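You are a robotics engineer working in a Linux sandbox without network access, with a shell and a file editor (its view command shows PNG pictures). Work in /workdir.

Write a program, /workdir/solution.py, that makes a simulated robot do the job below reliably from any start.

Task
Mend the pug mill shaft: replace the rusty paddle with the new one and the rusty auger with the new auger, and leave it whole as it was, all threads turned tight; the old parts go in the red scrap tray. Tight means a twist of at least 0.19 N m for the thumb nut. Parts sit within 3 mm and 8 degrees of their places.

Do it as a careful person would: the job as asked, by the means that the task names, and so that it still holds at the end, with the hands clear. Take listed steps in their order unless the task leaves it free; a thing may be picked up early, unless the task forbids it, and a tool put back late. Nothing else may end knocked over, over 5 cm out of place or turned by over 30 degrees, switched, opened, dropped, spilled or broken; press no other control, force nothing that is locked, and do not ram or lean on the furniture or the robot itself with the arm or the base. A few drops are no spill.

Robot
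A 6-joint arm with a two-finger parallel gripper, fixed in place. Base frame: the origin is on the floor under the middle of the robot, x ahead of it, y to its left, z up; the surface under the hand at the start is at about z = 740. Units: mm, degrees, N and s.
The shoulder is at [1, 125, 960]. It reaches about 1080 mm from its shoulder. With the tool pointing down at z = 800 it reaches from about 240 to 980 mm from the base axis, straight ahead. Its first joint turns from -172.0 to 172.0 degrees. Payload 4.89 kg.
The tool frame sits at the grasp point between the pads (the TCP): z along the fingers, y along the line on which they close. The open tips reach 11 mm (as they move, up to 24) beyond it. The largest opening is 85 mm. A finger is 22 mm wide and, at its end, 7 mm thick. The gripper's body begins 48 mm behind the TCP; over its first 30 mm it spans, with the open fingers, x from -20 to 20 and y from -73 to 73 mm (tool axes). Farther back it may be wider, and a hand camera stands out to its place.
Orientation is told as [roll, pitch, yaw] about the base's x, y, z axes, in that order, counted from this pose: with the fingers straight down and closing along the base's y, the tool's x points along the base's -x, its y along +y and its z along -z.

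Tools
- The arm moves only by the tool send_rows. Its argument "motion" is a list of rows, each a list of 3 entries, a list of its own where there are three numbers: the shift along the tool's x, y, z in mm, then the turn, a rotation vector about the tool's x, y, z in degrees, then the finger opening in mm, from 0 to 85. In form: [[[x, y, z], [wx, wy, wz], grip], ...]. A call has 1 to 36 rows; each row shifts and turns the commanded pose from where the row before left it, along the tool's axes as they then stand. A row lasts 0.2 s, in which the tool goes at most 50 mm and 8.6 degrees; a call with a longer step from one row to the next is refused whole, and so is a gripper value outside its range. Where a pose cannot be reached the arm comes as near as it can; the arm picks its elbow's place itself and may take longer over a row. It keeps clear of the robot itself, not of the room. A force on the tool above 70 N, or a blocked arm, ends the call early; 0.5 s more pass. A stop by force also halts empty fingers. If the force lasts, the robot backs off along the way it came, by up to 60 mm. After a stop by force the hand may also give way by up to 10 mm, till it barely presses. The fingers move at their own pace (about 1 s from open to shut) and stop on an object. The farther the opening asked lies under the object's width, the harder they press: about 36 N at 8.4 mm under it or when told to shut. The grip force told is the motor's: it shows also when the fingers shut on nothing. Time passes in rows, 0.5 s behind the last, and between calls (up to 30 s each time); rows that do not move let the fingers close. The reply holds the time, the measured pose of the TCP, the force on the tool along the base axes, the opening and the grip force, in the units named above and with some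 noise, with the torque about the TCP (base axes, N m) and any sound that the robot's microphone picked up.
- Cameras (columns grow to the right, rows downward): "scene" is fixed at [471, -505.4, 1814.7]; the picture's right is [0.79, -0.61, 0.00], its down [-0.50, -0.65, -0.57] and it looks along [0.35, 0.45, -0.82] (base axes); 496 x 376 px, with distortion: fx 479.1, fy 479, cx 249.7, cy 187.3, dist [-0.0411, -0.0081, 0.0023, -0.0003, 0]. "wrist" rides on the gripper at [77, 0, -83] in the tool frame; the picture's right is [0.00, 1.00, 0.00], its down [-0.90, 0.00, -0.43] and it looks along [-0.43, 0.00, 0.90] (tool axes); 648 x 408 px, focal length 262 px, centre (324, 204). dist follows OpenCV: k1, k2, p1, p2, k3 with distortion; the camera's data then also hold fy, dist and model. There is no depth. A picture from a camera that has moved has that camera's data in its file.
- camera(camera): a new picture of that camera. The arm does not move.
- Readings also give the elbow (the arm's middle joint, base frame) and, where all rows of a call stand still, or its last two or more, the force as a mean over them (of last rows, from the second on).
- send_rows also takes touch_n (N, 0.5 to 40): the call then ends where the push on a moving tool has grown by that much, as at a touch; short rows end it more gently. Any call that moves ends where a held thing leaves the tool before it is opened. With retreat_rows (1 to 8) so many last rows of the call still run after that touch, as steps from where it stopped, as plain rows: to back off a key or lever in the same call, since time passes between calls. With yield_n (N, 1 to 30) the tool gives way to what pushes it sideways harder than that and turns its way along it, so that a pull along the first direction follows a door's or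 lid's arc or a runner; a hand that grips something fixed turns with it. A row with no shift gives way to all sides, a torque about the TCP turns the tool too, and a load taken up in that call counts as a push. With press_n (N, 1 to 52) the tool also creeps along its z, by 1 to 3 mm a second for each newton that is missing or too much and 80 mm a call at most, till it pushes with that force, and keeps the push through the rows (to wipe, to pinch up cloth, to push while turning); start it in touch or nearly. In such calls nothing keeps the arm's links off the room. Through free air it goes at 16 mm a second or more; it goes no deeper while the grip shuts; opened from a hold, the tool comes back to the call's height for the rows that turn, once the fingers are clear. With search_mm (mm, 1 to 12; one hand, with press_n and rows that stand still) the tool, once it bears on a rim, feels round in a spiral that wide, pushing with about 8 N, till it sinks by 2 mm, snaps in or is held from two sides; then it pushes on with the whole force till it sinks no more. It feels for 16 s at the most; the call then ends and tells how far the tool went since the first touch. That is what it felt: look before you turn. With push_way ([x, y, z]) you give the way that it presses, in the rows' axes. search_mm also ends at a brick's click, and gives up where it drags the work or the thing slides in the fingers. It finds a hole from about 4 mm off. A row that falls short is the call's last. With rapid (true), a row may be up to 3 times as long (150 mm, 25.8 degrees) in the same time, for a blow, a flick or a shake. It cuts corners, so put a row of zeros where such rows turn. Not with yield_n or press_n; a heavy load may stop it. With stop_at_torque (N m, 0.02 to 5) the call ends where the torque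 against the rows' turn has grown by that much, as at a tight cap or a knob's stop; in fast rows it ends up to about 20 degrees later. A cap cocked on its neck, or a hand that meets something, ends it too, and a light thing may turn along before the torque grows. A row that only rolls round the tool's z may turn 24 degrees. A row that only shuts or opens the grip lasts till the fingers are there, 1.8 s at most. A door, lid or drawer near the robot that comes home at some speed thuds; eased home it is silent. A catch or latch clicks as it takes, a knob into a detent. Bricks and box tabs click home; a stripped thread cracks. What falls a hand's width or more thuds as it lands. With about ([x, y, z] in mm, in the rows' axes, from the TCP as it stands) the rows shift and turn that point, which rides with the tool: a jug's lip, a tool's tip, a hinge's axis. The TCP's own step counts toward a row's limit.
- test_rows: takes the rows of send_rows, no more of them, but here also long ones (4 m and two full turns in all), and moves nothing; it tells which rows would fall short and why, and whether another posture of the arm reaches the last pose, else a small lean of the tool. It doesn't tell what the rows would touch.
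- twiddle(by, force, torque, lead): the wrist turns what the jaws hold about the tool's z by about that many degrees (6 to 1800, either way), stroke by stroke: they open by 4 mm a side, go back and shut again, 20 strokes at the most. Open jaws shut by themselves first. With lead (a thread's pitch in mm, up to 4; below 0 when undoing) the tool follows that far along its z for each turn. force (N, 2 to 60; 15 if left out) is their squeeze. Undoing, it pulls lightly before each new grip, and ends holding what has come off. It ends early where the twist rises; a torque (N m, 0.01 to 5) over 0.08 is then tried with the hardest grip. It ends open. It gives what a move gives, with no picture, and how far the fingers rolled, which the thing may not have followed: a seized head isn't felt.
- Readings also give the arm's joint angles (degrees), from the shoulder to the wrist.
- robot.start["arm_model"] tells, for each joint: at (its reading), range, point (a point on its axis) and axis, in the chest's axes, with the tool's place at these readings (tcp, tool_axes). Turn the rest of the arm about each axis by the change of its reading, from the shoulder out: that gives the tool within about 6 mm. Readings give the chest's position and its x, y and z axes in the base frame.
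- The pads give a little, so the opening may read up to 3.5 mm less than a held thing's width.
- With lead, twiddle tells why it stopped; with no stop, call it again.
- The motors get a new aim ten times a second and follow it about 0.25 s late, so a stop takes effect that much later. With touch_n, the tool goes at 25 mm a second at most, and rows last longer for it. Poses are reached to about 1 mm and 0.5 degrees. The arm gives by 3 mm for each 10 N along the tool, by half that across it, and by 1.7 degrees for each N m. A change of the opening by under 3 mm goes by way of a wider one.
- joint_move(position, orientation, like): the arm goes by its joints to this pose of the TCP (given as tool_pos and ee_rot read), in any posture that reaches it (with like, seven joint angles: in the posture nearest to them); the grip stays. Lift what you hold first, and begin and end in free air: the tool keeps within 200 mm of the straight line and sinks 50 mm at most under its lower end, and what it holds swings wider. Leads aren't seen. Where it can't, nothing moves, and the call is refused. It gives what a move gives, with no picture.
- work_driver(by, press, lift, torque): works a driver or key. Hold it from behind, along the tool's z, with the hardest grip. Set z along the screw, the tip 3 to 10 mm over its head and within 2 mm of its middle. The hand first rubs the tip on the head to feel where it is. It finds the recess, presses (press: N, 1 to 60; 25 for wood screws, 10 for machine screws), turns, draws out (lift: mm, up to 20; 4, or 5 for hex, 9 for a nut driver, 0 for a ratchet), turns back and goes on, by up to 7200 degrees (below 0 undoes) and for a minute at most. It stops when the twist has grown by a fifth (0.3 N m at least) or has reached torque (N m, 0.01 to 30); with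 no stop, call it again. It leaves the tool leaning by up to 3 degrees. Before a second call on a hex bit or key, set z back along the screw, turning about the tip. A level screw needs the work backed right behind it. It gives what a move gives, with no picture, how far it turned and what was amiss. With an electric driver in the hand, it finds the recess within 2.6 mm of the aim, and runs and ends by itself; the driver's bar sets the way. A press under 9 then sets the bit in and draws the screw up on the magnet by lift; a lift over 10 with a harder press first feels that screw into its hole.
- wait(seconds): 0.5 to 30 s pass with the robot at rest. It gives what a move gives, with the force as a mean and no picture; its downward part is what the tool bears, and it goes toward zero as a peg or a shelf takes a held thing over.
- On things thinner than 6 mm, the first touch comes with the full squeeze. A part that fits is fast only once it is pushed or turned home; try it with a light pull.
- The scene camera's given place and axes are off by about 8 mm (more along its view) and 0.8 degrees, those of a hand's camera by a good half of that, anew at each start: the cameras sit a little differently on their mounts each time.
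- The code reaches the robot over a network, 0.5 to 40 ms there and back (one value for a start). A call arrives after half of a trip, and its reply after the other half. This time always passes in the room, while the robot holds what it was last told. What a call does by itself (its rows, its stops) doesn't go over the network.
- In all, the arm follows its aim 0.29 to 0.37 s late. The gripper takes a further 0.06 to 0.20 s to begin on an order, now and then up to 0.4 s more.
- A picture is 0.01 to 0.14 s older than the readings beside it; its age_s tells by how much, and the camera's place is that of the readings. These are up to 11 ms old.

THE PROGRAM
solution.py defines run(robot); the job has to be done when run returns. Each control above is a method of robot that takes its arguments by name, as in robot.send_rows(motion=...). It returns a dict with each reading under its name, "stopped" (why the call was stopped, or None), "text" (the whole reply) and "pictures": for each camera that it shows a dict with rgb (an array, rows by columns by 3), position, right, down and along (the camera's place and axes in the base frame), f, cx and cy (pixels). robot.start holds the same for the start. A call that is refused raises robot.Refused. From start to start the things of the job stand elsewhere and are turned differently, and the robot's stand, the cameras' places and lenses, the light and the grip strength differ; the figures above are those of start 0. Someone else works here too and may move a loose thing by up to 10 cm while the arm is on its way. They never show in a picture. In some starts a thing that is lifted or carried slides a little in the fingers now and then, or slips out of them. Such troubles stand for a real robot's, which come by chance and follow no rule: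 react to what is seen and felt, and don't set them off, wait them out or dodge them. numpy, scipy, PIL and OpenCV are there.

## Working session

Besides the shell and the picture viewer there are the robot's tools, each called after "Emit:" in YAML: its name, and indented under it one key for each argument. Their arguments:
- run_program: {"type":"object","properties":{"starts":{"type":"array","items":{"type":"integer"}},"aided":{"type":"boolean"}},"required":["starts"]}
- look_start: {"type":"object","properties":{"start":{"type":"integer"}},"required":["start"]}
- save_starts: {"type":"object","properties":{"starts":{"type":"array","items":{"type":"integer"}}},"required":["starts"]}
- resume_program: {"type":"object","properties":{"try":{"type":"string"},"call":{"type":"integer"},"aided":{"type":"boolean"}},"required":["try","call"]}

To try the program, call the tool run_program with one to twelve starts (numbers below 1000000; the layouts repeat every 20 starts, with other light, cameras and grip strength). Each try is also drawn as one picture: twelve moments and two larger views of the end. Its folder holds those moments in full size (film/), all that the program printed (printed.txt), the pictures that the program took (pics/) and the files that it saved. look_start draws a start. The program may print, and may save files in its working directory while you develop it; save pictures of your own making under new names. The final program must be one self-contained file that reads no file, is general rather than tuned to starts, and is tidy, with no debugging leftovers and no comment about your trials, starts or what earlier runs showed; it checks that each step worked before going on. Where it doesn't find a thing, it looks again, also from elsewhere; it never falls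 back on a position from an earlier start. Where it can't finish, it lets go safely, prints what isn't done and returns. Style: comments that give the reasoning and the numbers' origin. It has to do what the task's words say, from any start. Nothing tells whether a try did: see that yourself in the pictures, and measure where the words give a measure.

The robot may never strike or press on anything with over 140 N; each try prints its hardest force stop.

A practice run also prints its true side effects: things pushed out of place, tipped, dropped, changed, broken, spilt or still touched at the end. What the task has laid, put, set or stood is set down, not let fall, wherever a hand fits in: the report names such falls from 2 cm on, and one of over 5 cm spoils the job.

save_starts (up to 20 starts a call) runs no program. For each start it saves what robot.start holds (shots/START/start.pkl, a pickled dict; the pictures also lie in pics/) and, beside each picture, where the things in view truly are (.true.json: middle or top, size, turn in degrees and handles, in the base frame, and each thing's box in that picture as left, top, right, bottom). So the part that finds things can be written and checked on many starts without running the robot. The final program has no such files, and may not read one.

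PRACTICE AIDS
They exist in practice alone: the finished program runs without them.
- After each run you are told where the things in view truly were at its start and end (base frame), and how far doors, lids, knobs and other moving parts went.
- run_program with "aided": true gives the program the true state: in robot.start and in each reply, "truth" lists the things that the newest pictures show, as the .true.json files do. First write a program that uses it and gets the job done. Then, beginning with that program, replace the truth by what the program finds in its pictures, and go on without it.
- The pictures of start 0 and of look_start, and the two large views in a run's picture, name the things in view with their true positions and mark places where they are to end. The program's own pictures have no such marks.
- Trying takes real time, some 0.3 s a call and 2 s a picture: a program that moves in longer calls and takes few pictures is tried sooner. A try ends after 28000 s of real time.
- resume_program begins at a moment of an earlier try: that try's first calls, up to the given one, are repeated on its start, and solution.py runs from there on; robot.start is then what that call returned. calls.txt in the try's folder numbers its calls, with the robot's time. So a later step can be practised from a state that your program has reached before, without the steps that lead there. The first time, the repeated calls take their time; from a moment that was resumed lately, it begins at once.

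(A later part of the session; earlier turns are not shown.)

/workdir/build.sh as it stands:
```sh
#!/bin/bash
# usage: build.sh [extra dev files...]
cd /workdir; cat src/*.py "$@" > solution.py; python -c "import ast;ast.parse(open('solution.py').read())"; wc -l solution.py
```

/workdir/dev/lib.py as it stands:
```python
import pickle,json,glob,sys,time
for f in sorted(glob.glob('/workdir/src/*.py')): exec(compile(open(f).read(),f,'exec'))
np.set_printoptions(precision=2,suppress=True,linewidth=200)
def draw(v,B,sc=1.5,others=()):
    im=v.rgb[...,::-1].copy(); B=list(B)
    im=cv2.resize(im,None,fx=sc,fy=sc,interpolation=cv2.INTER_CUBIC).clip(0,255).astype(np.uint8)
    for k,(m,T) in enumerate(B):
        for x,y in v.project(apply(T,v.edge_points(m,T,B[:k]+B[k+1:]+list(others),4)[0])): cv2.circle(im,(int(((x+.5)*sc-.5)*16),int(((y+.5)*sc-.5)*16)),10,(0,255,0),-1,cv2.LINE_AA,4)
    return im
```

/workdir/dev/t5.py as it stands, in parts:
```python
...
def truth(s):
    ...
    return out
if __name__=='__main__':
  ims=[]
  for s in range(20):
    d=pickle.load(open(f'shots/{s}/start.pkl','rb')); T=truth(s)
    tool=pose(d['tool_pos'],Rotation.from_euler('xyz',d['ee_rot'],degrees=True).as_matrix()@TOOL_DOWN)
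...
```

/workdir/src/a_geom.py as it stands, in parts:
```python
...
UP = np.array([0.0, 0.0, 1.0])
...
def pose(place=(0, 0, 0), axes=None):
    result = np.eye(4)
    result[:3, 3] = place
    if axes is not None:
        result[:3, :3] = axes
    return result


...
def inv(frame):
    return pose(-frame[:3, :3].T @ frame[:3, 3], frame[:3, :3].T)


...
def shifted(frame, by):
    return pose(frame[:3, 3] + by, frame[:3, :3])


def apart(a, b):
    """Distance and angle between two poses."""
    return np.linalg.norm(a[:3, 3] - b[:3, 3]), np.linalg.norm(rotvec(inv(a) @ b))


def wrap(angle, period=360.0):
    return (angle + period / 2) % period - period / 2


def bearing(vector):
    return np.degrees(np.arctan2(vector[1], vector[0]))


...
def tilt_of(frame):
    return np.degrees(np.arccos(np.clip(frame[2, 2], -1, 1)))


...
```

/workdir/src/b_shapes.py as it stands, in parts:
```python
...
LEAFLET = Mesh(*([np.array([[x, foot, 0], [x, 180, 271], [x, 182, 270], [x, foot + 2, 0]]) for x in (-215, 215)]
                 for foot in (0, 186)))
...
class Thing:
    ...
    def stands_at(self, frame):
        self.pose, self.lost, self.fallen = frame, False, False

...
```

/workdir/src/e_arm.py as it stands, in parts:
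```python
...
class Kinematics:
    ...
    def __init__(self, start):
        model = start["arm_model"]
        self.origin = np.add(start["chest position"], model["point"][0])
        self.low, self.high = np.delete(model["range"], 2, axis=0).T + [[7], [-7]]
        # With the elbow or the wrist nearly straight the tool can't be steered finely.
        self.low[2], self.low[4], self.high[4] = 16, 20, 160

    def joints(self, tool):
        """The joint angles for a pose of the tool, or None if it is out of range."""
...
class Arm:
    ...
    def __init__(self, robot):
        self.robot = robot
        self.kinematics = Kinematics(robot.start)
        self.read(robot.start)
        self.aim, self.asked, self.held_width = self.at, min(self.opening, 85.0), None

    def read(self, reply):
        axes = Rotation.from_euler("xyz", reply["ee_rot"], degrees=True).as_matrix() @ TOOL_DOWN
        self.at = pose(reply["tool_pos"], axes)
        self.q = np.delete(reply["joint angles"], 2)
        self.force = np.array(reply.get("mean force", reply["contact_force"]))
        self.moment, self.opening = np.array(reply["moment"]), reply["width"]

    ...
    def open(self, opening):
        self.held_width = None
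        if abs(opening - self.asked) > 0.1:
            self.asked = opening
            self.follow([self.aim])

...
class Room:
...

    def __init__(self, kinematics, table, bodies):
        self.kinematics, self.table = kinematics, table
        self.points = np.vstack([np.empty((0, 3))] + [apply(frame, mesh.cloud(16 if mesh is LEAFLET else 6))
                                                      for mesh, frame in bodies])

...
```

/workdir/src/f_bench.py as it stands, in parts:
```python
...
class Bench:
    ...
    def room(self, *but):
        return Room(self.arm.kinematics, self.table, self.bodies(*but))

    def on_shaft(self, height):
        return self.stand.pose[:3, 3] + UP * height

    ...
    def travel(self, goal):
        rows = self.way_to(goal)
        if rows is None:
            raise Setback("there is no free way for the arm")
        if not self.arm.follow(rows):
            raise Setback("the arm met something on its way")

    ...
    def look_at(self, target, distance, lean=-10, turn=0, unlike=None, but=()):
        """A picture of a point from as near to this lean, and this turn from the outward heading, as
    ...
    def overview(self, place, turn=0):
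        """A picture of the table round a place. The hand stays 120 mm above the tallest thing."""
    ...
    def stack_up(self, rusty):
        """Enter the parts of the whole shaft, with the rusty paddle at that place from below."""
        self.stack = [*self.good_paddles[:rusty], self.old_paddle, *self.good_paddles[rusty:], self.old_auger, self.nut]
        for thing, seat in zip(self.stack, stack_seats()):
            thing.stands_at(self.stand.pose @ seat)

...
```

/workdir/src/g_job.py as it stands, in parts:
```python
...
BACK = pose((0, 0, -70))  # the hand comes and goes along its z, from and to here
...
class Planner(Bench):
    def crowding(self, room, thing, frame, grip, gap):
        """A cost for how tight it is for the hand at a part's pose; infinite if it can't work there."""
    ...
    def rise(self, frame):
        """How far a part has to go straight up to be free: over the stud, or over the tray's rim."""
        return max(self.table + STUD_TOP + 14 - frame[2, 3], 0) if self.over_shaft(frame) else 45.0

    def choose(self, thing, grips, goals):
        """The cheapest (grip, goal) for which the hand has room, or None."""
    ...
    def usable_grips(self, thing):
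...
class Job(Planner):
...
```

```bash
cd /workdir && python - <<'EOF'
p='/workdir/src/e_arm.py'; s=open(p).read()
s=s.replace("def __init__(self, kinematics, table, bodies):","def __init__(self, kinematics, table, bodies, step=6):").replace("16 if mesh is LEAFLET else 6","16 if mesh is LEAFLET else step")
open(p,'w').write(s)
EOF
wc -l src/*; cat > dev/t7.py <<'EOF'
# planning-only check on the true layouts
exec(open('/workdir/dev/t5.py').read().split("if __name__")[0])
class R: pass
def setup(s,rng=None):
    d=pickle.load(open(f'shots/{s}/start.pkl','rb')); T=truth(s); r=R(); r.start=d
    j=Job(r); j.stand.stands_at(T['stand']); j.stack_up(2); j.leaflet.stands_at(T['leaflet'])
    j.tray.stands_at(T.get('tray',T['stand']@pose([-310,0,0]))); j.new_auger.stands_at(T['auger']); j.new_paddle.stands_at(T['paddle'])
    j.bare=lambda v,spot,r: np.hypot(*(spot-j.on_shaft(0))[:2])<260
    j.rows=0
    def follow(poses,**k):
        for a,b in zip([j.arm.aim,*poses],poses):
            dd,an=apart(a,b); assert dd<=50 and an<=8.6,(dd,an)
        j.rows+=len(poses)
        if poses: j.arm.aim=j.arm.at=poses[-1]; j.arm.q=j.arm.kinematics.joints(poses[-1]); assert j.arm.q is not None
        j.arm.opening=max(j.arm.asked,36); return True
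    j.arm.follow=follow; j.picture=lambda:None
    return j
def put(j,T): j.arm.aim=j.arm.at=T; j.arm.q=j.arm.kinematics.joints(T)
def sim(j,thing,places):
    t0=time.time(); grips=j.usable_grips(thing); out=''
    for where in [j.righting_places] if thing.fallen else [places,j.table_places]:
        c=j.choose(thing,grips if thing.fallen else grips[:12],where(thing))
        if c: break
    if not c: return f'{thing.name}: NO GRIP({len(grips)})'
    g,goal=c; room=j.room(thing)
    out=f'{thing.name[:9]}>{where.__name__[:3]} l{180-tilt_of(g):.0f} c{j.crowding(room,thing,thing.pose,g,16):.1f}/{j.crowding(room,thing,goal,g,8):.1f}'+(f' t{tilt_of(goal):.0f}' if thing.fallen else '')
    try:
        j.travel(thing.pose@g@BACK); put(j,shifted(thing.pose@g,UP*j.rise(thing.pose))); j.held,j.in_hand=thing,inv(g); j.arm.asked=j.arm.opening=36
        if thing in j.stack: j.stack.remove(thing)
        j.travel(shifted(goal@g,UP*j.rise(goal)))
    except Setback as e: out+=' NOWAY'+('held' if j.held else '')
    j.held=None; thing.pose=goal; put(j,goal@g@BACK); j.arm.asked=j.arm.opening=85
    if where==j.shaft_places: j.stack.append(thing)
    if time.time()-t0>3: out+=f' {time.time()-t0:.0f}s'
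    if where!=places and not thing.fallen: out+=' !! '+sim(j,thing,places)
    return out
if __name__=='__main__':
  for s in map(int,sys.argv[1:]):
    j=setup(s); j.overview(j.on_shaft(0)); o=[]
    for turn, lean in ((-120, 15), (-45, 45), (45, 45), (120, 15)):
        j.look_at(j.on_shaft(150), 250, lean, turn, but=[j.stand, *j.stack]); o.append(f'{wrap(bearing(j.arm.at[:3,1])-90-bearing(j.on_shaft(0))):.0f}/{180-tilt_of(j.arm.at):.0f}')
    top=j.stack[3]
    for th,pl in ((j.nut,j.table_places),(j.old_auger,j.tray_places),(top,j.table_places),(j.old_paddle,j.tray_places),(j.new_paddle,j.shaft_places),(top,j.shaft_places),(j.new_auger,j.shaft_places),(j.nut,j.shaft_places)):
        if th not in j.stack: j.look_at(th.middle,190+th.kind.radius,but=[th])
        o.append(sim(j,th,pl))
    print(s,j.rows,' | '.join(o),flush=True)
EOF
time python dev/t7.py $(seq 0 19)
```

```text
  169 src/a_geom.py
  116 src/b_shapes.py
  186 src/c_view.py
  172 src/d_find.py
  241 src/e_arm.py
  250 src/f_bench.py
  456 src/g_job.py
 1590 total
0 478 -120/10 | -45/40 | 45/40 | 120/10 | thumb nut>tab l0 c1.0/0.0 | rusty aug>tra l0 c0.3/0.0 | good padd>tab l42 c1.1/0.0 | rusty pad>tra l42 c1.1/4.3 | new paddl>sha l42 c0.0/2.5 | good padd>sha l42 c0.0/2.5 | new auger>sha l0 c0.0/0.4 | thumb nut>sha l0 c0.0/2.4
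1 444 -120/10 | -45/40 | 45/40 | 120/10 | thumb nut>tab l0 c1.0/0.0 | rusty aug>tra l0 c0.3/0.0 | good padd>tab l42 c1.1/0.0 | rusty pad>tra l42 c1.1/4.3 | new paddl>sha l42 c0.1/2.5 | good padd>sha l42 c0.0/2.5 | new auger>sha l0 c0.0/0.4 | thumb nut>sha l0 c0.0/2.4
2 445 -120/10 | -45/40 | 45/40 | 120/10 | thumb nut>tab l0 c1.1/0.0 | rusty aug>tra l0 c0.3/0.0 | good padd>tab l42 c1.1/0.0 | rusty pad>tra l42 c1.1/3.9 | new paddl>sha l42 c0.0/2.5 | good padd>sha l42 c0.0/2.5 | new auger>sha l0 c0.0/0.4 | thumb nut>sha l0 c0.0/2.4
3 446 -105/10 | -45/40 | 45/40 | 105/10 | thumb nut>tab l0 c1.0/0.0 | rusty aug>tra l15 c0.3/0.0 | good padd>tab l42 c1.1/0.0 | rusty pad>tra l42 c1.1/4.3 | new paddl>sha l42 c3.6/2.5 | good padd>sha l42 c0.0/2.5 | new auger>sha l0 c0.0/0.4 | thumb nut>sha l0 c0.0/2.4
4 495 -120/10 | -45/40 | 45/40 | 120/10 | thumb nut>tab l0 c1.0/0.0 | rusty aug>tra l0 c0.3/0.0 | good padd>tab l42 c1.1/0.0 | rusty pad>tra l42 c1.1/4.3 | new paddl>sha l42 c0.0/2.5 | good padd>sha l42 c0.0/2.5 | new auger>sha l0 c0.0/0.4 | thumb nut>sha l0 c0.0/2.4
5 454 -120/10 | -45/40 | 45/40 | 120/10 | thumb nut>tab l0 c1.0/0.0 | rusty aug>tra l0 c0.3/0.0 | good padd>tab l42 c1.1/0.0 | rusty pad>tra l42 c1.1/4.3 | new paddl>sha l42 c0.0/2.5 | good padd>sha l42 c0.0/2.5 | new auger>sha l0 c0.0/0.4 | thumb nut>sha l0 c0.0/2.4
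6 453 -120/10 | -45/40 | 45/40 | 120/10 | thumb nut>tab l0 c1.0/0.0 | rusty aug>tra l15 c0.3/0.0 | good padd>tab l42 c1.1/0.0 | rusty pad>tra l42 c1.4/7.4 | new paddl>sha l42 c0.0/2.5 | good padd>sha l42 c0.0/2.5 | new auger>sha l30 c0.3/0.8 | thumb nut>sha l0 c0.0/2.4
7 513 -120/10 | -45/40 | 45/40 | 120/10 | thumb nut>tab l0 c1.0/0.0 | rusty aug>tra l0 c0.3/0.0 | good padd>tab l42 c1.1/0.0 | rusty pad>tra l42 c1.1/4.3 | new paddl>sha l42 c0.0/2.6 NOWAYheld | good padd>sha l42 c0.0/2.5 | new auger>sha l0 c0.0/0.4 | thumb nut>sha l0 c0.0/2.4
8 435 -105/10 | -45/40 | 45/40 | 90/10 | thumb nut>tab l0 c1.1/0.0 | rusty aug>tra l0 c0.3/0.0 | good padd>tab l42 c1.1/0.0 | rusty pad>tra l42 c1.1/3.9 | new paddl>sha l42 c0.2/2.5 | good padd>sha l42 c0.0/2.5 | new auger>sha l30 c0.0/0.4 | thumb nut>sha l0 c0.0/2.4
9 508 -120/10 | -45/40 | 45/40 | 120/10 | thumb nut>tab l0 c1.0/0.0 | rusty aug>tra l0 c0.3/0.0 | good padd>tab l42 c1.1/0.0 | rusty pad>tra l42 c1.1/4.3 | new paddl>sha l42 c0.0/2.5 | good padd>sha l42 c0.0/2.5 | new auger>sha l0 c0.0/0.4 | thumb nut>sha l0 c0.0/2.4
10 460 -120/10 | -45/40 | 45/40 | 120/10 | thumb nut>tab l0 c1.0/0.0 | rusty aug>tra l0 c0.3/0.0 | good padd>tab l42 c1.1/0.0 | rusty pad>tra l42 c1.1/4.3 | new paddl>sha l42 c0.5/2.5 | good padd>sha l42 c0.0/2.5 | new auger>sha l0 c0.0/0.4 | thumb nut>sha l0 c0.0/2.4
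11 506 -120/10 | -45/40 | 45/40 | 120/10 | thumb nut>tab l0 c1.0/0.0 | rusty aug>tra l15 c0.3/0.0 | good padd>tab l42 c1.1/0.9 | rusty pad>tra l42 c1.1/4.3 | new paddl>sha l42 c0.0/2.5 | good padd>sha l42 c0.9/2.5 | new auger>sha l0 c0.0/0.4 | thumb nut>sha l0 c0.0/2.4
12 432 -120/10 | -45/40 | 45/40 | 120/10 | thumb nut>tab l0 c1.1/0.0 | rusty aug>tra l0 c0.3/0.0 | good padd>tab l42 c1.1/0.0 | rusty pad>tra l42 c1.1/3.9 | new paddl>sha l42 c0.0/2.5 | good padd>sha l42 c0.0/2.5 | new auger>sha l0 c0.0/0.4 | thumb nut>sha l0 c0.0/2.4
13 453 -120/10 | -45/40 | 45/40 | 120/10 | thumb nut>tab l0 c1.0/0.0 | rusty aug>tra l15 c0.3/0.0 | good padd>tab l42 c1.1/0.0 | rusty pad>tra l42 c1.1/6.4 | new paddl>sha l42 c0.0/2.5 | good padd>sha l42 c0.0/2.5 | new auger>sha l0 c0.0/0.4 | thumb nut>sha l0 c0.0/2.4
14 410 -75/10 | -45/40 | 45/40 | 90/10 | thumb nut>tab l0 c1.1/0.0 | rusty aug>tra l0 c0.3/0.0 | good padd>tab l42 c1.1/0.0 | rusty pad>tra l42 c1.1/3.9 | new paddl>sha l42 c0.0/2.5 | good padd>sha l42 c0.0/2.5 | new auger>sha l0 c0.0/0.4 | thumb nut>sha l0 c0.0/2.4
15 440 -105/10 | -45/40 | 45/40 | 105/10 | thumb nut>tab l0 c1.1/0.0 | rusty aug>tra l0 c0.3/0.0 | good padd>tab l42 c1.1/0.0 | rusty pad>tra l42 c1.1/3.9 | new paddl>tab l20 c0.0/0.0 !! new paddl>sha l42 c0.0/2.6 | good padd>sha l42 c0.0/2.5 | new auger>sha l0 c0.0/0.4 | thumb nut>sha l0 c0.0/2.4
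16 493 -120/10 | -45/40 | 45/40 | 120/10 | thumb nut>tab l0 c1.0/0.0 | rusty aug>tra l0 c0.3/0.0 | good padd>tab l42 c1.4/11.8 | rusty pad>tra l42 c1.1/4.3 | new paddl>sha l42 c0.0/2.5 | good padd>sha l42 c11.8/2.6 | new auger>sha l0 c0.0/0.4 | thumb nut>sha l0 c0.0/2.4
17 495 -120/10 | -45/40 | 45/40 | 120/10 | thumb nut>tab l0 c1.0/0.0 | rusty aug>tra l15 c0.3/0.0 | good padd>tab l42 c1.1/0.0 | rusty pad>tra l42 c1.1/4.3 | new paddl>sha l42 c0.0/2.5 | good padd>sha l42 c0.0/2.5 | new auger>sha l0 c0.0/0.4 | thumb nut>sha l0 c0.0/2.4
18 460 -120/10 | -45/40 | 45/40 | 120/10 | thumb nut>tab l0 c1.0/0.0 | rusty aug>tra l0 c0.3/0.0 | good padd>tab l42 c1.1/0.0 | rusty pad>tra l42 c1.1/4.3 | new paddl>sha l42 c0.0/2.5 | good padd>sha l42 c0.0/2.5 | new auger>sha l0 c0.0/0.4 | thumb nut>sha l0 c0.0/2.4
19 510 -120/10 | -45/40 | 45/40 | 120/10 | thumb nut>tab l0 c1.0/0.0 | rusty aug>tra l0 c0.3/0.0 | good padd>tab l42 c1.1/0.1 | rusty pad>tra l42 c1.1/4.3 | new paddl>sha l42 c2.8/2.5 | good padd>sha l42 c0.1/2.5 | new auger>sha l0 c0.0/0.4 | thumb nut>sha l0 c0.0/2.4
real	1m41.291s
user	1m39.001s
sys	0m2.373s
```

```bash
cd /workdir && ./build.sh dev/wrap.py
```

```text
1663 solution.py
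```

Emit:
run_program:
  starts: [1]
  aided: true

```text
start 1: the program ran to its end; ended at 527 s after 278 calls; force stops 0; side effects: none; picture: runs/008_start1/film.png
truly, at the start (base frame, mm): paddle middle [389.0, 672.0, 794.0], turned -45.0 degrees; paddle middle [389.0, 672.0, 822.0], turned 45.0 degrees; paddle middle [343.0, 537.0, 754.0], turned -45.0 degrees; paddle middle [389.0, 672.0, 878.0], turned 45.0 degrees; auger middle [641.0, 444.0, 767.0], turned -60.0 degrees; thumb nut middle [389.0, 672.0, 955.0], turned -45.0 degrees; rusty paddle middle [389.0, 672.0, 850.0], turned -45.0 degrees; rusty auger middle [389.0, 672.0, 919.0], turned -45.0 degrees; red scrap tray top [170.0, 891.0, 744.0], turned -45.0 degrees
truly, at the end (base frame, mm): paddle middle [389.0, 672.0, 794.0], turned -45.0 degrees; paddle middle [389.0, 672.0, 822.0], turned 45.0 degrees; paddle middle [388.0, 672.0, 850.0], turned -45.0 degrees; paddle middle [390.0, 672.0, 878.0], turned 45.0 degrees; auger middle [389.0, 671.0, 919.0], turned -46.0 degrees; thumb nut middle [389.0, 672.0, 955.0], turned -54.0 degrees; rusty paddle middle [139.0, 915.0, 758.0], turned -105.0 degrees; rusty auger middle [219.0, 888.0, 771.0], turned -105.0 degrees; red scrap tray top [170.0, 891.0, 744.0], turned -45.0 degrees
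[0s #0] survey
[27s #15] move thumb nut table_places
[136s #63] move rusty auger tray_places
[167s #77] move good paddle table_places
[200s #94] move rusty paddle tray_places
[239s #111] move new paddle shaft_places
[294s #146] move good paddle shaft_places
[344s #177] move new auger shaft_places
[392s #204] move thumb nut shaft_places
[426s #225] tighten
The shaft is mended.
end t 526.9 calls 278 pics 22 cpu 12
```

```bash
cd /workdir; grep -v '^    #' runs/008_start1/log.txt | grep -v -e '\] choose' -e '\] reach' | cut -c1-220
```

```text
[0s #0] survey
[0s #0] overview 
  -> survey cpu 3.7 stand [389.2 671.6 740. ] yaw 135.17 mount [1.1 4.5 2.8] [-0.   0.2 -0. ] leaflet False
     rusty paddle: [389.2 671.6 850. ] yaw 135.2 tilt 0.0  ERR [ 0.2 -0.4  0. ] yaw 0.2 truetilt 0
     scrap tray: [171.5 890.8 743.9] yaw 135.1 tilt 0.1  ERR [ 1.5 -0.2 -0.1] yaw 0.1 truetilt None
     new auger: [641.9 443.7 767. ] yaw 120.7 tilt 0.0  ERR [ 0.9 -0.3 -0. ] yaw 0.7 truetilt 0
     new paddle: [342.9 536.1 753.9] yaw 135.2 tilt 0.0  ERR [-0.1 -0.9 -0.1] yaw 0.2 truetilt 0
[27s #15] move thumb nut table_places
[27s #15] unscrew
  -> reach cpu 0.1 thumb nut: [389.2 671.6 955. ] yaw -110.4 tilt 0.0  ERR [ 0.2 -0.4  0. ] yaw 0.0 truetilt 0 lean 0
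[98s #42] nut_holds
  -> nut_holds cpu 0.0 True
[111s #49] nut_holds
  -> nut_holds cpu 0.0 False
[116s #54] lift
[118s #55] set_down table_places
  -> choose cpu 0.0 grip lean 0 goal [147.7 606.9 740. ] yaw 106 tilt 0
  -> check_grip slid [-0.6 -0.2 -0.8] [ 0.2 -1.4  0. ] thumb nut: [146.7 608.5 797.9] yaw 106.3 tilt 1.5  ERR [-0.3  0.5 -0.1] yaw -0.0 truetilt 1
[131s #60] let_go
[136s #63] move rusty auger tray_places
  -> choose cpu 0.0 grip lean 0 goal [219.3 886.2 743.9] yaw 75 tilt 0
  -> reach cpu 0.1 rusty auger: [389.2 671.6 919. ] yaw 135.2 tilt 0.0  ERR [ 0.2 -0.4  0. ] yaw 0.2 truetilt 0 lean 0
[148s #68] lift
[152s #69] set_down tray_places
  -> choose cpu 0.0 grip lean 0 goal [219.3 886.2 743.9] yaw 75 tilt 0
  -> check_grip slid [-0.1  0.  -0.6] [ 0.5 -0.3  0.1] rusty auger: [219.  888.8 817.4] yaw 75.2 tilt 0.8  ERR [-0.  -0.2  0.4] yaw 0.2 truetilt 0
[163s #74] let_go
[167s #77] move good paddle table_places
  -> choose cpu 0.0 grip lean 42 goal [466.9 381.8 740. ] yaw -141 tilt 0
  -> reach cpu 0.1 good paddle: [389.2 671.6 878. ] yaw -134.8 tilt 0.0  ERR [ 0.2 -0.4  0. ] yaw 0.2 truetilt 0 lean 42
[181s #85] lift
[186s #86] set_down table_places
  -> choose cpu 0.0 grip lean 42 goal [466.9 381.8 740. ] yaw -141 tilt 0
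  -> check_grip slid [-0.5 -0.1 -0.3] [ 0.2 -0.  -0.2] good paddle: [466.4 383.5 800.9] yaw -140.8 tilt 0.3  ERR [-0.6  0.5  0.9] yaw 0.2 truetilt 0
[197s #91] let_go
[200s #94] move rusty paddle tray_places
  -> choose cpu 0.7 grip lean 42 goal [132.2 909.4 743.9] yaw 75 tilt 0
  -> reach cpu 0.1 rusty paddle: [389.2 671.6 850. ] yaw 135.2 tilt 0.0  ERR [ 0.2 -0.4  0. ] yaw 0.2 truetilt 0 lean 42
[217s #102] lift
[223s #103] set_down tray_places
  -> choose cpu 0.2 grip lean 42 goal [136.3 913.5 744. ] yaw 75 tilt 0
  -> check_grip slid [-0.4  0.3 -0.1] [-0.1 -0.  -0.2] rusty paddle: [139.4 913.7 802.2] yaw 75.0 tilt 0.2  ERR [ 0.4 -0.3  0.2] yaw 0.0 truetilt 0
[235s #108] let_go
[239s #111] move new paddle shaft_places
[239s #111] locate new paddle
  -> locate cpu 0.3 new paddle: [342.7 536.5 753.9] yaw 135.1 tilt 0.0  ERR [-0.3 -0.5 -0.1] yaw 0.1 truetilt 0
  -> choose cpu 0.0 grip lean 42 goal [389.2 671.6 836. ] yaw 135 tilt 0
  -> reach cpu 0.1 new paddle: [342.8 536.7 753.9] yaw 135.4 tilt 0.0  ERR [-0.2 -0.3 -0.1] yaw 0.4 truetilt 0 lean 42
[261s #123] lift
  -> choose cpu 0.0 grip lean 42 goal [389.2 671.6 836. ] yaw 135 tilt 0
  -> check_grip slid [-0.4  0.  -0.8] [ 0.1 -0.1  0.1] new paddle: [391.1 672.4 992.2] yaw 134.7 tilt 0.5  ERR [ 0.1 -0.6  1.2] yaw -0.3 truetilt 1
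[268s #127] slide_home 
  -> slide_home cpu 0.0 True off [-0.6  0.   0.7]
[291s #143] let_go
[294s #146] move good paddle shaft_places
[294s #146] locate good paddle
  -> locate cpu 0.1 good paddle: [468.3 382.2 754.1] yaw -141.0 tilt 0.0  ERR [0.3 0.2 0.1] yaw -0.0 truetilt 0
  -> choose cpu 0.0 grip lean 42 goal [389.2 671.6 864. ] yaw -135 tilt 0
  -> reach cpu 0.1 good paddle: [468.2 382.4 754.2] yaw -141.2 tilt 0.0  ERR [0.2 0.4 0.2] yaw -0.2 truetilt 0 lean 42
[314s #158] lift
  -> choose cpu 0.0 grip lean 42 goal [389.2 671.6 864. ] yaw -135 tilt 0
  -> check_grip slid [-0.1  0.4 -0.4] [ 0.  -0.  -0.3] good paddle: [387.  669.9 994. ] yaw -134.5 tilt 0.5  ERR [-0.  -0.1  1. ] yaw 0.5 truetilt 0
[322s #162] slide_home 
  -> slide_home cpu 0.0 True off [0.3 0.2 0.4]
[340s #174] let_go
[344s #177] move new auger shaft_places
[344s #177] locate new auger
  -> locate cpu 0.2 new auger: [641.2 444.3 766.9] yaw 120.0 tilt 0.1  ERR [ 0.2  0.3 -0.1] yaw -0.0 truetilt 0
  -> choose cpu 0.0 grip lean 0 goal [389.2 671.6 892. ] yaw 135 tilt 0
  -> reach cpu 0.1 new auger: [641.1 444.4 766.9] yaw 119.8 tilt 0.1  ERR [ 0.1  0.4 -0.1] yaw -0.2 truetilt 0 lean 1
[366s #191] lift
  -> choose cpu 0.0 grip lean 0 goal [389.2 671.6 892. ] yaw 135 tilt 0
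  -> check_grip slid [-0.3 -0.3 -1. ] [ 0.6 -0.4 -0.3] new auger: [ 390.3  672.5 1007. ] yaw 135.3 tilt 0.6  ERR [0.3 0.5 1. ] yaw 0.3 truetilt 0
[374s #195] slide_home 
  -> slide_home cpu 0.0 True off [-0.5  0.2  0.5]
[387s #201] let_go
[392s #204] move thumb nut shaft_places
[392s #204] locate thumb nut
  -> locate cpu 0.2 thumb nut: [146.4 607.2 748.5] yaw 105.4 tilt 0.0  ERR [0.4 0.2 0.5] yaw 0.0 truetilt 0
  -> choose cpu 0.5 grip lean 0 goal [389.2 671.6 946.5] yaw 105 tilt 0
  -> reach cpu 0.1 thumb nut: [146.3 607.1 748.6] yaw 105.4 tilt 0.0  ERR [0.3 0.1 0.6] yaw 0.0 truetilt 0 lean 0
[409s #215] lift
  -> choose cpu 0.0 grip lean 0 goal [389.2 671.6 946.5] yaw 105 tilt 0
  -> check_grip slid [-0.5 -0.2 -0. ] [ 0.1 -0.8  0. ] thumb nut: [390.7 671.3 988.2] yaw 105.4 tilt 0.8  ERR [0.7 0.3 0.2] yaw 0.0 truetilt 0
[417s #219] slip_nut_on 
  -> slip_nut_on cpu 0.0 True off [0.2 0.4 8.2]
[422s #222] let_go
[426s #225] tighten
  -> reach cpu 0.0 thumb nut: [389.2 671.6 962.5] yaw -142.4 tilt 0.0  ERR [ -0.8   0.6 -25.5] yaw 0.0 truetilt 0 lean 0
[443s #231] nut_holds
  -> nut_holds cpu 0.0 True
[505s #260] nip_up
  -> nip_up cpu 0.0 True
[519s #272] let_go
[523s #275] overview 
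end t 526.9 calls 278 pics 22 cpu 12
```

View /workdir/runs/008_start1/film.png

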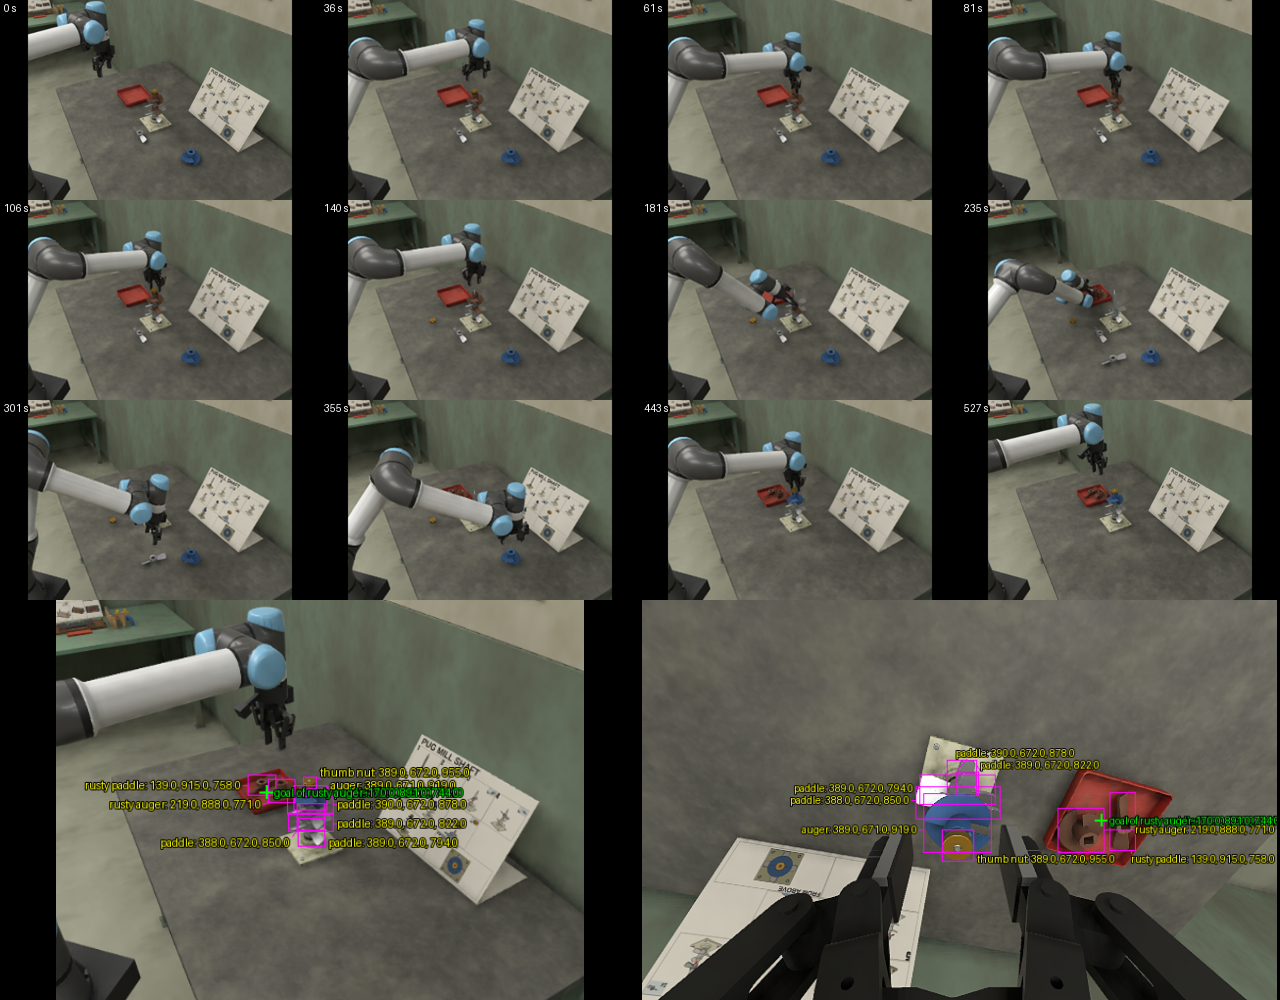

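```bash
cd /workdir && cat > dev/calls.sh <<'EOF'
#!/bin/bash
# calls.sh run from to
awk -v a=$2 -v b=$3 '/^    #/{n=substr($1,2)+0} n>=a && n<=b' runs/$1*/log.txt | sed -e 's/, /,/g' -e "s/'//g" -e 's/^ *//' | cut -c1-${4:-210}
EOF
chmod +x dev/calls.sh; dev/calls.sh 008 17 26; dev/calls.sh 008 42 63;  dev/calls.sh 008 119 146; dev/calls.sh 008 219 236; dev/calls.sh 008 256 275
```

```text
#17 t39.3 rows14  [388.2,671.6,1044.7] [0.1,0.0,-110.4] F [0.8,0.5,-0.7] M [0.01,-0.02,-0.02] w 85.0 0.0 q6 164.0  
#18 t40.8 rows1  [388.2,671.6,1044.8] [0.1,0.0,-110.4] F [-0.16,-0.01,0.12] M [0.01,0.01,-0.01] w 52.3 0.0 q6 164.0  
#19 t44.2 rows14 {touch_n: 8} [388.3,671.4,974.8] [0.1,0.0,-110.4] F [0.9,0.1,0.9] M [-0.01,-0.03,0.0] w 52.3 0.0 q6 164.0  
#20 t45.1 rows1  [389.5,671.8,974.9] [0.1,0.0,-110.4] F [0.0,-0.6,0.8] M [0.03,-0.04,0.02] w 52.3 0.0 q6 164.0  
-> reach cpu 0.1 thumb nut: [389.2 671.6 955. ] yaw -110.4 tilt 0.0  ERR [ 0.2 -0.4  0. ] yaw 0.0 truetilt 0 lean 0
#21 t46.5 rows1  [389.1,671.9,975.0] [0.0,0.0,-110.4] F [-0.74,0.27,0.23] M [0.01,0.07,0.0] w 35.6 41.2 q6 164.0  
#22 t50.0 rows14  [389.0,671.8,976.2] [-0.1,0.0,-142.2] F [-3.0,-1.3,0.9] M [-0.03,-0.02,-0.05] w 35.6 41.3 q6 -164.2  
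#23 t51.0 rows1  [390.1,672.4,976.2] [-0.1,0.0,-142.2] F [-0.66,-0.69,-0.38] M [0.01,0.05,0.0] w 46.1 0.1 q6 -164.3  
#24 t54.5 rows14  [389.0,672.0,976.5] [0.0,-0.1,-110.4] F [0.4,0.0,0.2] M [0.01,0.01,0.01] w 46.1 0.1 q6 164.0  
#25 t56.0 rows1  [389.0,672.0,976.6] [0.0,-0.1,-110.4] F [0.47,-0.11,0.03] M [-0.01,0.01,0.02] w 36.2 40.8 q6 164.0  
#26 t59.4 rows14  [389.3,672.1,977.7] [0.0,0.0,-142.4] F [-0.2,0.1,0.0] M [0.04,0.01,-0.07] w 36.2 40.6 q6 -164.1  
#42 t98.3 rows14  [389.0,671.8,983.5] [0.0,0.0,-142.5] F [0.0,0.2,0.0] M [0.03,-0.02,-0.02] w 36.1 40.7 q6 -163.9  
[98s #42] nut_holds
#43 t99.2 rows1  [389.0,671.9,983.5] [0.0,0.0,-142.5] F [0.8,0.6,-7.9] M [0.0,0.0,0.05] w 36.1 41.0 q6 -163.9  
#44 t100.5 rows3  [389.0,671.9,983.5] [0.0,-0.1,-142.5] F [-0.02,-0.53,-8.4] M [0.01,0.02,0.03] w 36.1 41.0 q6 -163.9  
#45 t101.5 rows2  [389.0,671.9,983.5] [0.0,0.0,-142.5] F [-0.8,-0.3,-2.1] M [0.0,-0.01,0.02] w 36.1 41.4 q6 -163.9  
-> nut_holds cpu 0.0 True
#46 t102.8 rows1  [389.1,672.1,982.7] [0.0,0.0,-142.5] F [-0.09,-0.28,-0.3] M [0.02,-0.03,-0.03] w 46.1 0.2 q6 -163.9  
#47 t106.2 rows14  [389.8,672.3,983.1] [-0.3,-0.1,-110.6] F [-0.1,0.3,0.3] M [0.01,0.0,0.03] w 46.1 0.0 q6 164.1  
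#48 t107.5 rows1  [389.5,672.4,983.3] [-0.3,-0.1,-110.5] F [-0.81,0.2,0.15] M [0.02,0.01,0.01] w 35.7 41.0 q6 164.0  
#49 t110.9 rows14  [389.4,672.2,984.2] [0.0,0.0,-142.2] F [-0.2,-0.7,-0.3] M [0.01,-0.02,0.0] w 35.7 40.9 q6 -164.2  
[111s #49] nut_holds
#50 t111.8 rows1  [389.3,671.7,987.6] [0.1,0.0,-142.3] F [-0.5,1.0,-1.3] M [-0.01,0.0,0.03] w 35.7 40.9 q6 -164.1  
#51 t113.0 rows3  [389.4,671.8,987.6] [0.1,0.0,-142.3] F [0.25,0.02,-0.98] M [0.02,-0.01,0.02] w 35.7 40.9 q6 -164.1  
#52 t113.9 rows1  [389.3,671.9,990.2] [0.1,0.0,-142.3] F [-0.5,-0.6,-0.9] M [0.01,0.01,0.02] w 35.7 40.7 q6 -164.1  
#53 t115.1 rows3  [389.3,671.9,990.2] [0.1,0.0,-142.3] F [0.02,0.01,-1.18] M [0.01,-0.02,0.0] w 35.7 40.8 q6 -164.1  
#54 t116.4 rows3  [389.5,672.0,985.3] [0.1,0.0,-142.3] F [-0.2,0.7,-0.9] M [0.01,-0.01,-0.01] w 35.7 40.7 q6 -164.1  
-> nut_holds cpu 0.0 False
[116s #54] lift
#55 t118.2 rows6 {touch_n: 20} [389.4,672.0,1013.0] [0.1,0.0,-142.3] F [0.0,-0.3,-1.3] M [0.0,0.0,0.02] w 35.7 40.8 q6 -164.1  
[118s #55] set_down table_places
[118s #55] choose thumb nut  <lambda>
-> choose cpu 0.0 grip lean 0 goal [147.7 606.9 740. ] yaw 106 tilt 0
#56 t125.8 rows34  [146.4,607.2,819.2] [0.5,-0.1,74.4] F [0.2,0.4,-0.8] M [-0.02,-0.02,0.03] w 35.7 41.2 q6 -5.3  
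#57 t126.7 rows1  [146.4,607.3,819.4] [0.5,-0.1,74.4] F [0.08,0.23,-0.77] M [0.0,0.0,0.0] w 35.7 40.8 q6 -5.3  
#58 picture wrist
-> check_grip slid [-0.6 -0.2 -0.8] [ 0.2 -1.4  0. ] thumb nut: [146.7 608.5 797.9] yaw 106.3 tilt 1.5  ERR [-0.3  0.5 -0.1] yaw -0.0 truetilt 1
#59 t129.2 rows9 {touch_n: 5} [146.8,605.8,778.2] [0.3,1.1,74.4] F [0.0,0.0,-1.4] M [-0.02,-0.01,0.01] w 35.7 40.2 q6 -5.3  
#60 t131.3 rows9 {touch_n: 4} [146.1,606.9,770.3] [0.7,1.3,74.4] F [-1.2,0.7,0.0] M [-0.03,0.0,0.01] w 35.7 40.2 q6 -5.3 stopped in row 8: the force on the tool changed by as much as was asked; the commanded po
[131s #60] let_go
#61 t133.0 rows1  [146.0,606.9,770.3] [0.7,1.3,74.4] F [0.1,-0.11,-0.27] M [-0.01,0.02,0.03] w 44.2 0.0 q6 -5.3  
#62 t134.3 rows3  [146.8,606.3,790.7] [0.7,1.3,74.4] F [0.4,0.1,-0.9] M [-0.02,0.02,-0.03] w 44.2 0.1 q6 -5.4  
#63 t135.5 rows3  [148.4,608.7,839.8] [0.7,1.3,74.4] F [0.5,0.3,-0.4] M [-0.01,-0.03,-0.04] w 44.2 0.0 q6 -5.5  
[136s #63] move rusty auger tray_places
[136s #63] choose rusty auger  <lambda>
-> choose cpu 0.0 grip lean 0 goal [219.3 886.2 743.9] yaw 75 tilt 0
[136s #63] reach rusty auger  
#119 t253.9 rows1  [381.5,498.0,819.1] [-0.2,-42.0,135.4] F [0.22,-0.05,-0.15] M [0.0,0.03,-0.05] w 52.3 0.1 q6 -112.7  
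#120 t257.5 rows15 {touch_n: 8} [347.4,531.8,767.8] [-0.1,-42.0,135.4] F [-0.4,-0.5,0.2] M [-0.01,-0.02,-0.03] w 52.3 0.1 q6 -106.7  
#121 t258.4 rows1  [349.2,530.7,766.9] [-0.2,-42.0,135.7] F [-0.4,0.7,-0.4] M [0.0,0.05,0.05] w 52.3 0.0 q6 -107.3  
#122 t259.2 rows1  [349.0,531.0,768.2] [-0.2,-42.0,135.9] F [0.3,0.0,-0.7] M [0.01,-0.03,0.01] w 52.3 0.1 q6 -107.5  
-> reach cpu 0.1 new paddle: [342.8 536.7 753.9] yaw 135.4 tilt 0.0  ERR [-0.2 -0.3 -0.1] yaw 0.4 truetilt 0 lean 42
#123 t260.7 rows1  [348.7,530.6,768.2] [-0.2,-42.0,135.4] F [0.32,0.02,0.41] M [0.03,-0.03,0.03] w 35.8 40.2 q6 -106.9  
[261s #123] lift
#124 t263.4 rows10 {touch_n: 20} [347.7,530.3,811.7] [-0.1,-41.9,135.4] F [-0.9,-0.3,-2.6] M [-0.03,0.0,0.04] w 35.8 40.8 q6 -106.8  
[263s #124] choose new paddle  seat_goals
-> choose cpu 0.0 grip lean 42 goal [389.2 671.6 836. ] yaw 135 tilt 0
#125 t267.1 rows15  [396.8,666.8,1005.3] [0.4,-42.1,134.5] F [-0.2,0.2,-2.4] M [-0.01,-0.01,-0.01] w 35.8 41.3 q6 -96.6  
#126 t268.0 rows1  [396.9,666.5,1005.6] [0.4,-42.1,134.4] F [0.0,-0.12,-2.48] M [-0.03,-0.05,0.02] w 35.8 41.0 q6 -96.5  
#127 picture wrist
-> check_grip slid [-0.4  0.  -0.8] [ 0.1 -0.1  0.1] new paddle: [391.1 672.4 992.2] yaw 134.7 tilt 0.5  ERR [ 0.1 -0.6  1.2] yaw -0.3 truetilt 1
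[268s #127] slide_home 
#128 t269.4 rows3 {touch_n: 6} [395.4,666.5,995.1] [0.4,-42.1,134.4] F [0.5,0.0,-3.5] M [-0.05,0.0,-0.01] w 35.8 41.2 q6 -96.4  
#129 t270.2 rows1  [395.8,665.5,997.6] [-0.2,-41.8,135.3] F [0.2,-0.1,-2.2] M [0.0,0.0,0.02] w 35.8 41.1 q6 -97.0  
#130 t271.1 rows1  [394.5,665.5,997.7] [-0.2,-41.8,135.3] F [1.4,-0.5,-2.8] M [-0.05,0.0,0.0] w 35.8 40.6 q6 -97.0  
#131 t271.9 rows1  [394.6,665.5,997.7] [-0.2,-41.8,135.3] F [-0.2,-0.7,-2.7] M [0.0,0.01,0.04] w 35.8 40.6 q6 -97.0  
#132 t273.6 rows5 {touch_n: 6} [395.0,666.9,974.9] [-0.5,-42.3,135.5] F [-0.3,-0.2,-3.6] M [-0.02,-0.01,0.0] w 35.8 40.7 q6 -97.1  
#133 t274.4 rows1  [395.6,665.0,974.5] [-0.2,-41.8,135.3] F [0.3,-0.5,-3.1] M [-0.02,-0.01,0.01] w 35.8 40.6 q6 -97.1  
#134 t275.3 rows1  [395.4,665.2,974.7] [-0.1,-41.8,135.3] F [0.1,0.0,-1.5] M [0.01,-0.01,-0.01] w 35.8 41.1 q6 -97.0  
#135 t276.1 rows1  [394.8,666.4,974.2] [-0.5,-42.2,135.0] F [-0.4,0.3,-3.3] M [-0.05,-0.06,0.01] w 35.8 40.8 q6 -96.4  
#136 t277.0 rows1  [394.6,665.8,974.7] [0.4,-41.9,134.9] F [-0.6,0.2,-2.1] M [0.01,0.01,-0.01] w 35.8 40.7 q6 -97.0  
#137 t279.4 rows8 {touch_n: 8} [394.9,665.4,943.8] [0.3,-41.9,135.0] F [1.6,1.2,-3.2] M [0.03,-0.03,-0.02] w 35.8 41.2 q6 -97.0  
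#138 t280.7 rows3  [395.1,665.2,943.9] [0.3,-41.9,135.0] F [0.94,1.65,-2.96] M [0.04,-0.06,-0.03] w 35.8 40.1 q6 -97.0  
#139 t282.9 rows8 {touch_n: 8} [394.6,665.7,913.2] [0.5,-41.9,134.9] F [1.0,0.2,-2.7] M [0.0,0.02,-0.04] w 35.8 41.3 q6 -97.0  
#140 t284.2 rows3  [394.7,665.8,913.5] [0.4,-41.9,134.9] F [0.09,-0.11,-2.85] M [-0.02,-0.01,0.01] w 35.8 41.1 q6 -97.0  
#141 t286.4 rows8 {touch_n: 8} [394.5,665.8,883.7] [0.4,-41.9,134.9] F [1.1,1.0,-2.6] M [0.0,-0.04,0.01] w 35.8 40.6 q6 -96.9  
#142 t287.7 rows3  [394.5,665.8,884.0] [0.4,-41.9,134.9] F [0.84,-0.14,-3.32] M [-0.03,-0.02,0.01] w 35.8 41.4 q6 -96.9  
#143 t290.9 rows12 {touch_n: 8} [394.5,665.8,864.2] [0.3,-42.0,135.0] F [0.6,-0.3,1.1] M [0.01,-0.02,0.03] w 35.8 40.1 q6 -97.0 stopped in row 12: the force on the tool changed by as much as was asked; the comm
-> slide_home cpu 0.0 True off [-0.6  0.   0.7]
[291s #143] let_go
#144 t292.0 rows1  [394.5,665.8,864.2] [0.3,-42.0,135.0] F [-0.27,-0.13,0.05] M [-0.03,0.02,-0.01] w 44.2 0.0 q6 -97.0  
#145 t293.2 rows3  [405.0,655.6,879.8] [0.3,-42.0,135.0] F [-0.1,-0.6,0.0] M [0.05,-0.04,0.04] w 44.2 0.1 q6 -98.6  
#146 t294.5 rows3  [428.0,632.2,917.8] [0.3,-42.0,135.0] F [0.2,0.2,0.2] M [-0.02,-0.02,-0.03] w 44.2 0.0 q6 -102.1  
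[294s #146] move good paddle shaft_places
[294s #146] locate good paddle
#219 picture wrist
-> check_grip slid [-0.5 -0.2 -0. ] [ 0.1 -0.8  0. ] thumb nut: [390.7 671.3 988.2] yaw 105.4 tilt 0.8  ERR [0.7 0.3 0.2] yaw 0.0 truetilt 0
[417s #219] slip_nut_on 
#220 t418.6 rows3 {touch_n: 6} [388.9,670.4,994.0] [0.2,0.7,65.2] F [0.3,-0.7,-1.1] M [-0.01,-0.01,-0.01] w 36.1 40.8 q6 -11.8  
#221 t419.4 rows1  [388.9,671.3,994.5] [0.2,0.7,64.7] F [0.6,0.8,-1.2] M [0.02,0.01,0.03] w 36.1 40.3 q6 -11.2  
#222 t422.4 rows12 {touch_n: 4} [388.7,671.4,980.2] [0.3,0.7,64.8] F [0.3,0.6,-2.8] M [0.07,0.0,0.01] w 36.1 40.9 q6 -11.2 stopped in row 12: the force on the tool changed by as much as was asked; the commanded
-> slip_nut_on cpu 0.0 True off [0.2 0.4 8.2]
[422s #222] let_go
#223 t423.7 rows1  [388.7,671.4,980.2] [0.3,0.7,64.8] F [0.12,-0.06,-0.38] M [-0.02,0.01,0.03] w 43.8 0.0 q6 -11.2  
#224 t424.9 rows3  [388.9,671.4,1001.4] [0.3,0.6,64.8] F [0.2,0.2,-0.2] M [-0.03,-0.02,0.01] w 43.8 0.1 q6 -11.2  
#225 t426.2 rows3  [389.2,672.6,1049.8] [0.3,0.6,64.7] F [0.4,-0.2,-0.4] M [-0.03,0.01,0.04] w 43.8 0.1 q6 -11.2  
[426s #225] tighten
[426s #225] reach thumb nut 
#226 t432.3 rows27  [389.6,672.1,1052.4] [0.0,-0.2,-142.3] F [0.1,0.1,-0.2] M [-0.02,0.0,0.0] w 43.8 0.0 q6 -164.2  
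#227 t433.3 rows1  [389.6,672.1,1052.5] [0.0,-0.2,-142.3] F [0.07,-0.1,0.16] M [-0.01,0.03,-0.01] w 52.2 0.1 q6 -164.1  
#228 t437.0 rows15 {touch_n: 8} [388.4,672.4,982.4] [0.0,-0.2,-142.3] F [-0.6,-0.3,-0.2] M [0.02,0.0,0.0] w 52.2 0.1 q6 -164.1  
#229 t437.8 rows1  [389.4,671.6,982.3] [0.0,-0.2,-142.3] F [0.0,0.5,-0.2] M [0.0,-0.01,0.0] w 52.2 0.0 q6 -164.2  
-> reach cpu 0.0 thumb nut: [389.2 671.6 962.5] yaw -142.4 tilt 0.0  ERR [ -0.8   0.6 -25.5] yaw 0.0 truetilt 0 lean 0
#230 t439.3 rows1  [389.1,672.0,982.4] [0.1,0.3,-142.3] F [-0.6,1.53,0.32] M [0.05,0.03,0.02] w 35.8 40.8 q6 -164.1  
#231 t442.9 rows14 {stop_at_torque: 0.14} [389.3,672.1,981.1] [-0.1,0.3,-110.5] F [-2.2,3.9,2.0] M [-0.02,-0.01,0.03] w 35.8 41.1 q6 164.0  
[443s #231] nut_holds
#232 t443.8 rows1  [389.3,672.1,981.1] [-0.1,0.4,-110.7] F [-1.1,5.2,-0.3] M [0.03,-0.1,0.03] w 35.8 41.3 q6 164.2  
#233 t445.1 rows3  [389.3,672.1,981.1] [0.0,0.4,-110.7] F [-0.45,4.84,-0.04] M [0.0,-0.1,0.06] w 35.8 40.9 q6 164.2  
#234 t445.9 rows1  [389.3,672.1,981.2] [0.0,0.4,-110.7] F [1.4,5.3,-4.4] M [0.05,-0.18,0.03] w 35.8 40.8 q6 164.2  
#235 t447.2 rows3  [389.3,672.1,981.2] [0.0,0.4,-110.7] F [-0.14,5.42,-5.34] M [0.09,-0.12,0.04] w 35.8 40.4 q6 164.3  
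#236 t448.4 rows3  [389.3,672.1,981.1] [0.0,0.5,-110.7] F [-0.8,4.8,2.0] M [0.02,-0.08,0.01] w 35.8 40.9 q6 164.3  
-> nut_holds cpu 0.0 True
#256 t496.6 rows14 {stop_at_torque: 0.14} [388.7,671.5,974.0] [-0.1,0.2,-110.6] F [-0.4,3.7,1.0] M [-0.03,-0.01,0.06] w 34.8 40.3 q6 164.1  
#257 t497.8 rows1  [390.0,670.8,974.0] [-0.1,0.2,-110.6] F [-0.57,1.06,0.45] M [0.02,0.01,0.01] w 46.5 0.0 q6 164.1  
#258 t501.3 rows14  [390.1,670.7,973.3] [0.0,0.0,-142.1] F [0.1,-0.4,-1.3] M [-0.01,-0.01,0.0] w 46.5 0.0 q6 -164.4  
#259 t502.8 rows1  [389.0,671.7,973.8] [-0.2,0.1,-142.1] F [-1.21,1.97,0.32] M [0.03,0.01,0.0] w 34.7 40.8 q6 -164.4  
#260 t505.3 rows14 {stop_at_torque: 0.14} [389.3,671.8,972.6] [-0.1,-0.1,22.5] F [0.2,1.1,-0.5] M [-0.04,-0.04,-0.03] w 36.0 40.2 q6 31.1 stopped in row 10: the torque grew by the amount asked; the commanded po
[505s #260] nip_up
#261 t507.0 rows1  [389.3,671.8,972.6] [-0.1,-0.1,20.2] F [0.2,-0.6,-0.6] M [-0.07,0.08,-0.03] w 36.0 40.6 q6 33.4  
#262 t507.9 rows1  [389.3,671.8,972.5] [-0.1,-0.1,17.2] F [0.6,-1.4,0.6] M [0.03,-0.04,-0.01] w 36.0 40.4 q6 36.5  
#263 t508.7 rows1  [389.3,671.7,972.5] [-0.1,-0.1,14.3] F [0.7,-0.6,-0.4] M [0.0,0.03,0.22] w 36.0 40.7 q6 39.3  
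#264 t510.4 rows1  [389.3,671.7,972.5] [-0.1,0.0,11.9] F [0.4,-1.4,-3.2] M [0.02,0.01,0.36] w 36.0 40.6 q6 41.8  
#265 t511.3 rows1  [389.4,671.7,972.9] [-0.1,0.0,8.8] F [-0.4,-0.9,-1.8] M [0.02,0.01,0.29] w 36.0 40.8 q6 44.8  
#266 t512.2 rows1  [389.5,671.8,973.2] [-0.1,0.0,5.5] F [0.3,-0.2,-0.7] M [0.03,0.0,0.22] w 35.7 39.9 q6 48.1  
#267 t513.0 rows1  [388.7,671.7,973.4] [-0.1,0.0,2.4] F [-0.5,-1.6,-0.1] M [-0.02,-0.01,0.08] w 35.7 40.8 q6 51.3  
#268 t513.9 rows1  [388.9,671.7,973.7] [-0.1,0.1,-0.8] F [0.1,-0.2,-0.6] M [-0.01,-0.01,0.03] w 35.2 40.8 q6 54.4  
#269 t515.6 rows1  [389.0,671.7,973.8] [-0.1,0.1,-3.4] F [0.7,0.0,0.5] M [0.01,-0.01,0.35] w 34.6 40.6 q6 57.0  
#270 t517.3 rows1  [389.0,671.7,973.8] [-0.1,0.1,-6.6] F [0.4,-0.3,2.4] M [-0.01,0.01,0.27] w 34.6 40.5 q6 60.2  
#271 t518.2 rows1  [388.9,671.7,973.7] [-0.1,0.0,-9.1] F [-0.8,0.1,2.1] M [0.01,0.01,0.44] w 34.6 40.8 q6 62.7  
#272 t519.0 rows1  [388.7,671.7,973.6] [0.0,0.0,-11.5] F [-1.1,-0.3,2.8] M [0.03,-0.01,0.68] w 35.1 40.5 q6 65.1  
-> nip_up cpu 0.0 True
[519s #272] let_go
#273 t520.1 rows1  [388.5,671.8,972.5] [0.0,0.0,-13.0] F [-0.19,-0.11,0.43] M [0.01,-0.01,0.0] w 42.4 0.1 q6 66.6  
#274 t521.3 rows3  [388.0,671.8,994.0] [0.0,0.0,-13.0] F [-0.2,-0.3,0.1] M [0.02,-0.02,0.01] w 42.4 0.0 q6 66.7  
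#275 t522.6 rows3  [389.0,670.9,1043.4] [0.0,0.0,-13.0] F [-0.2,0.0,0.2] M [-0.03,-0.01,-0.04] w 42.4 0.1 q6 66.6  
[523s #275] overview 
```

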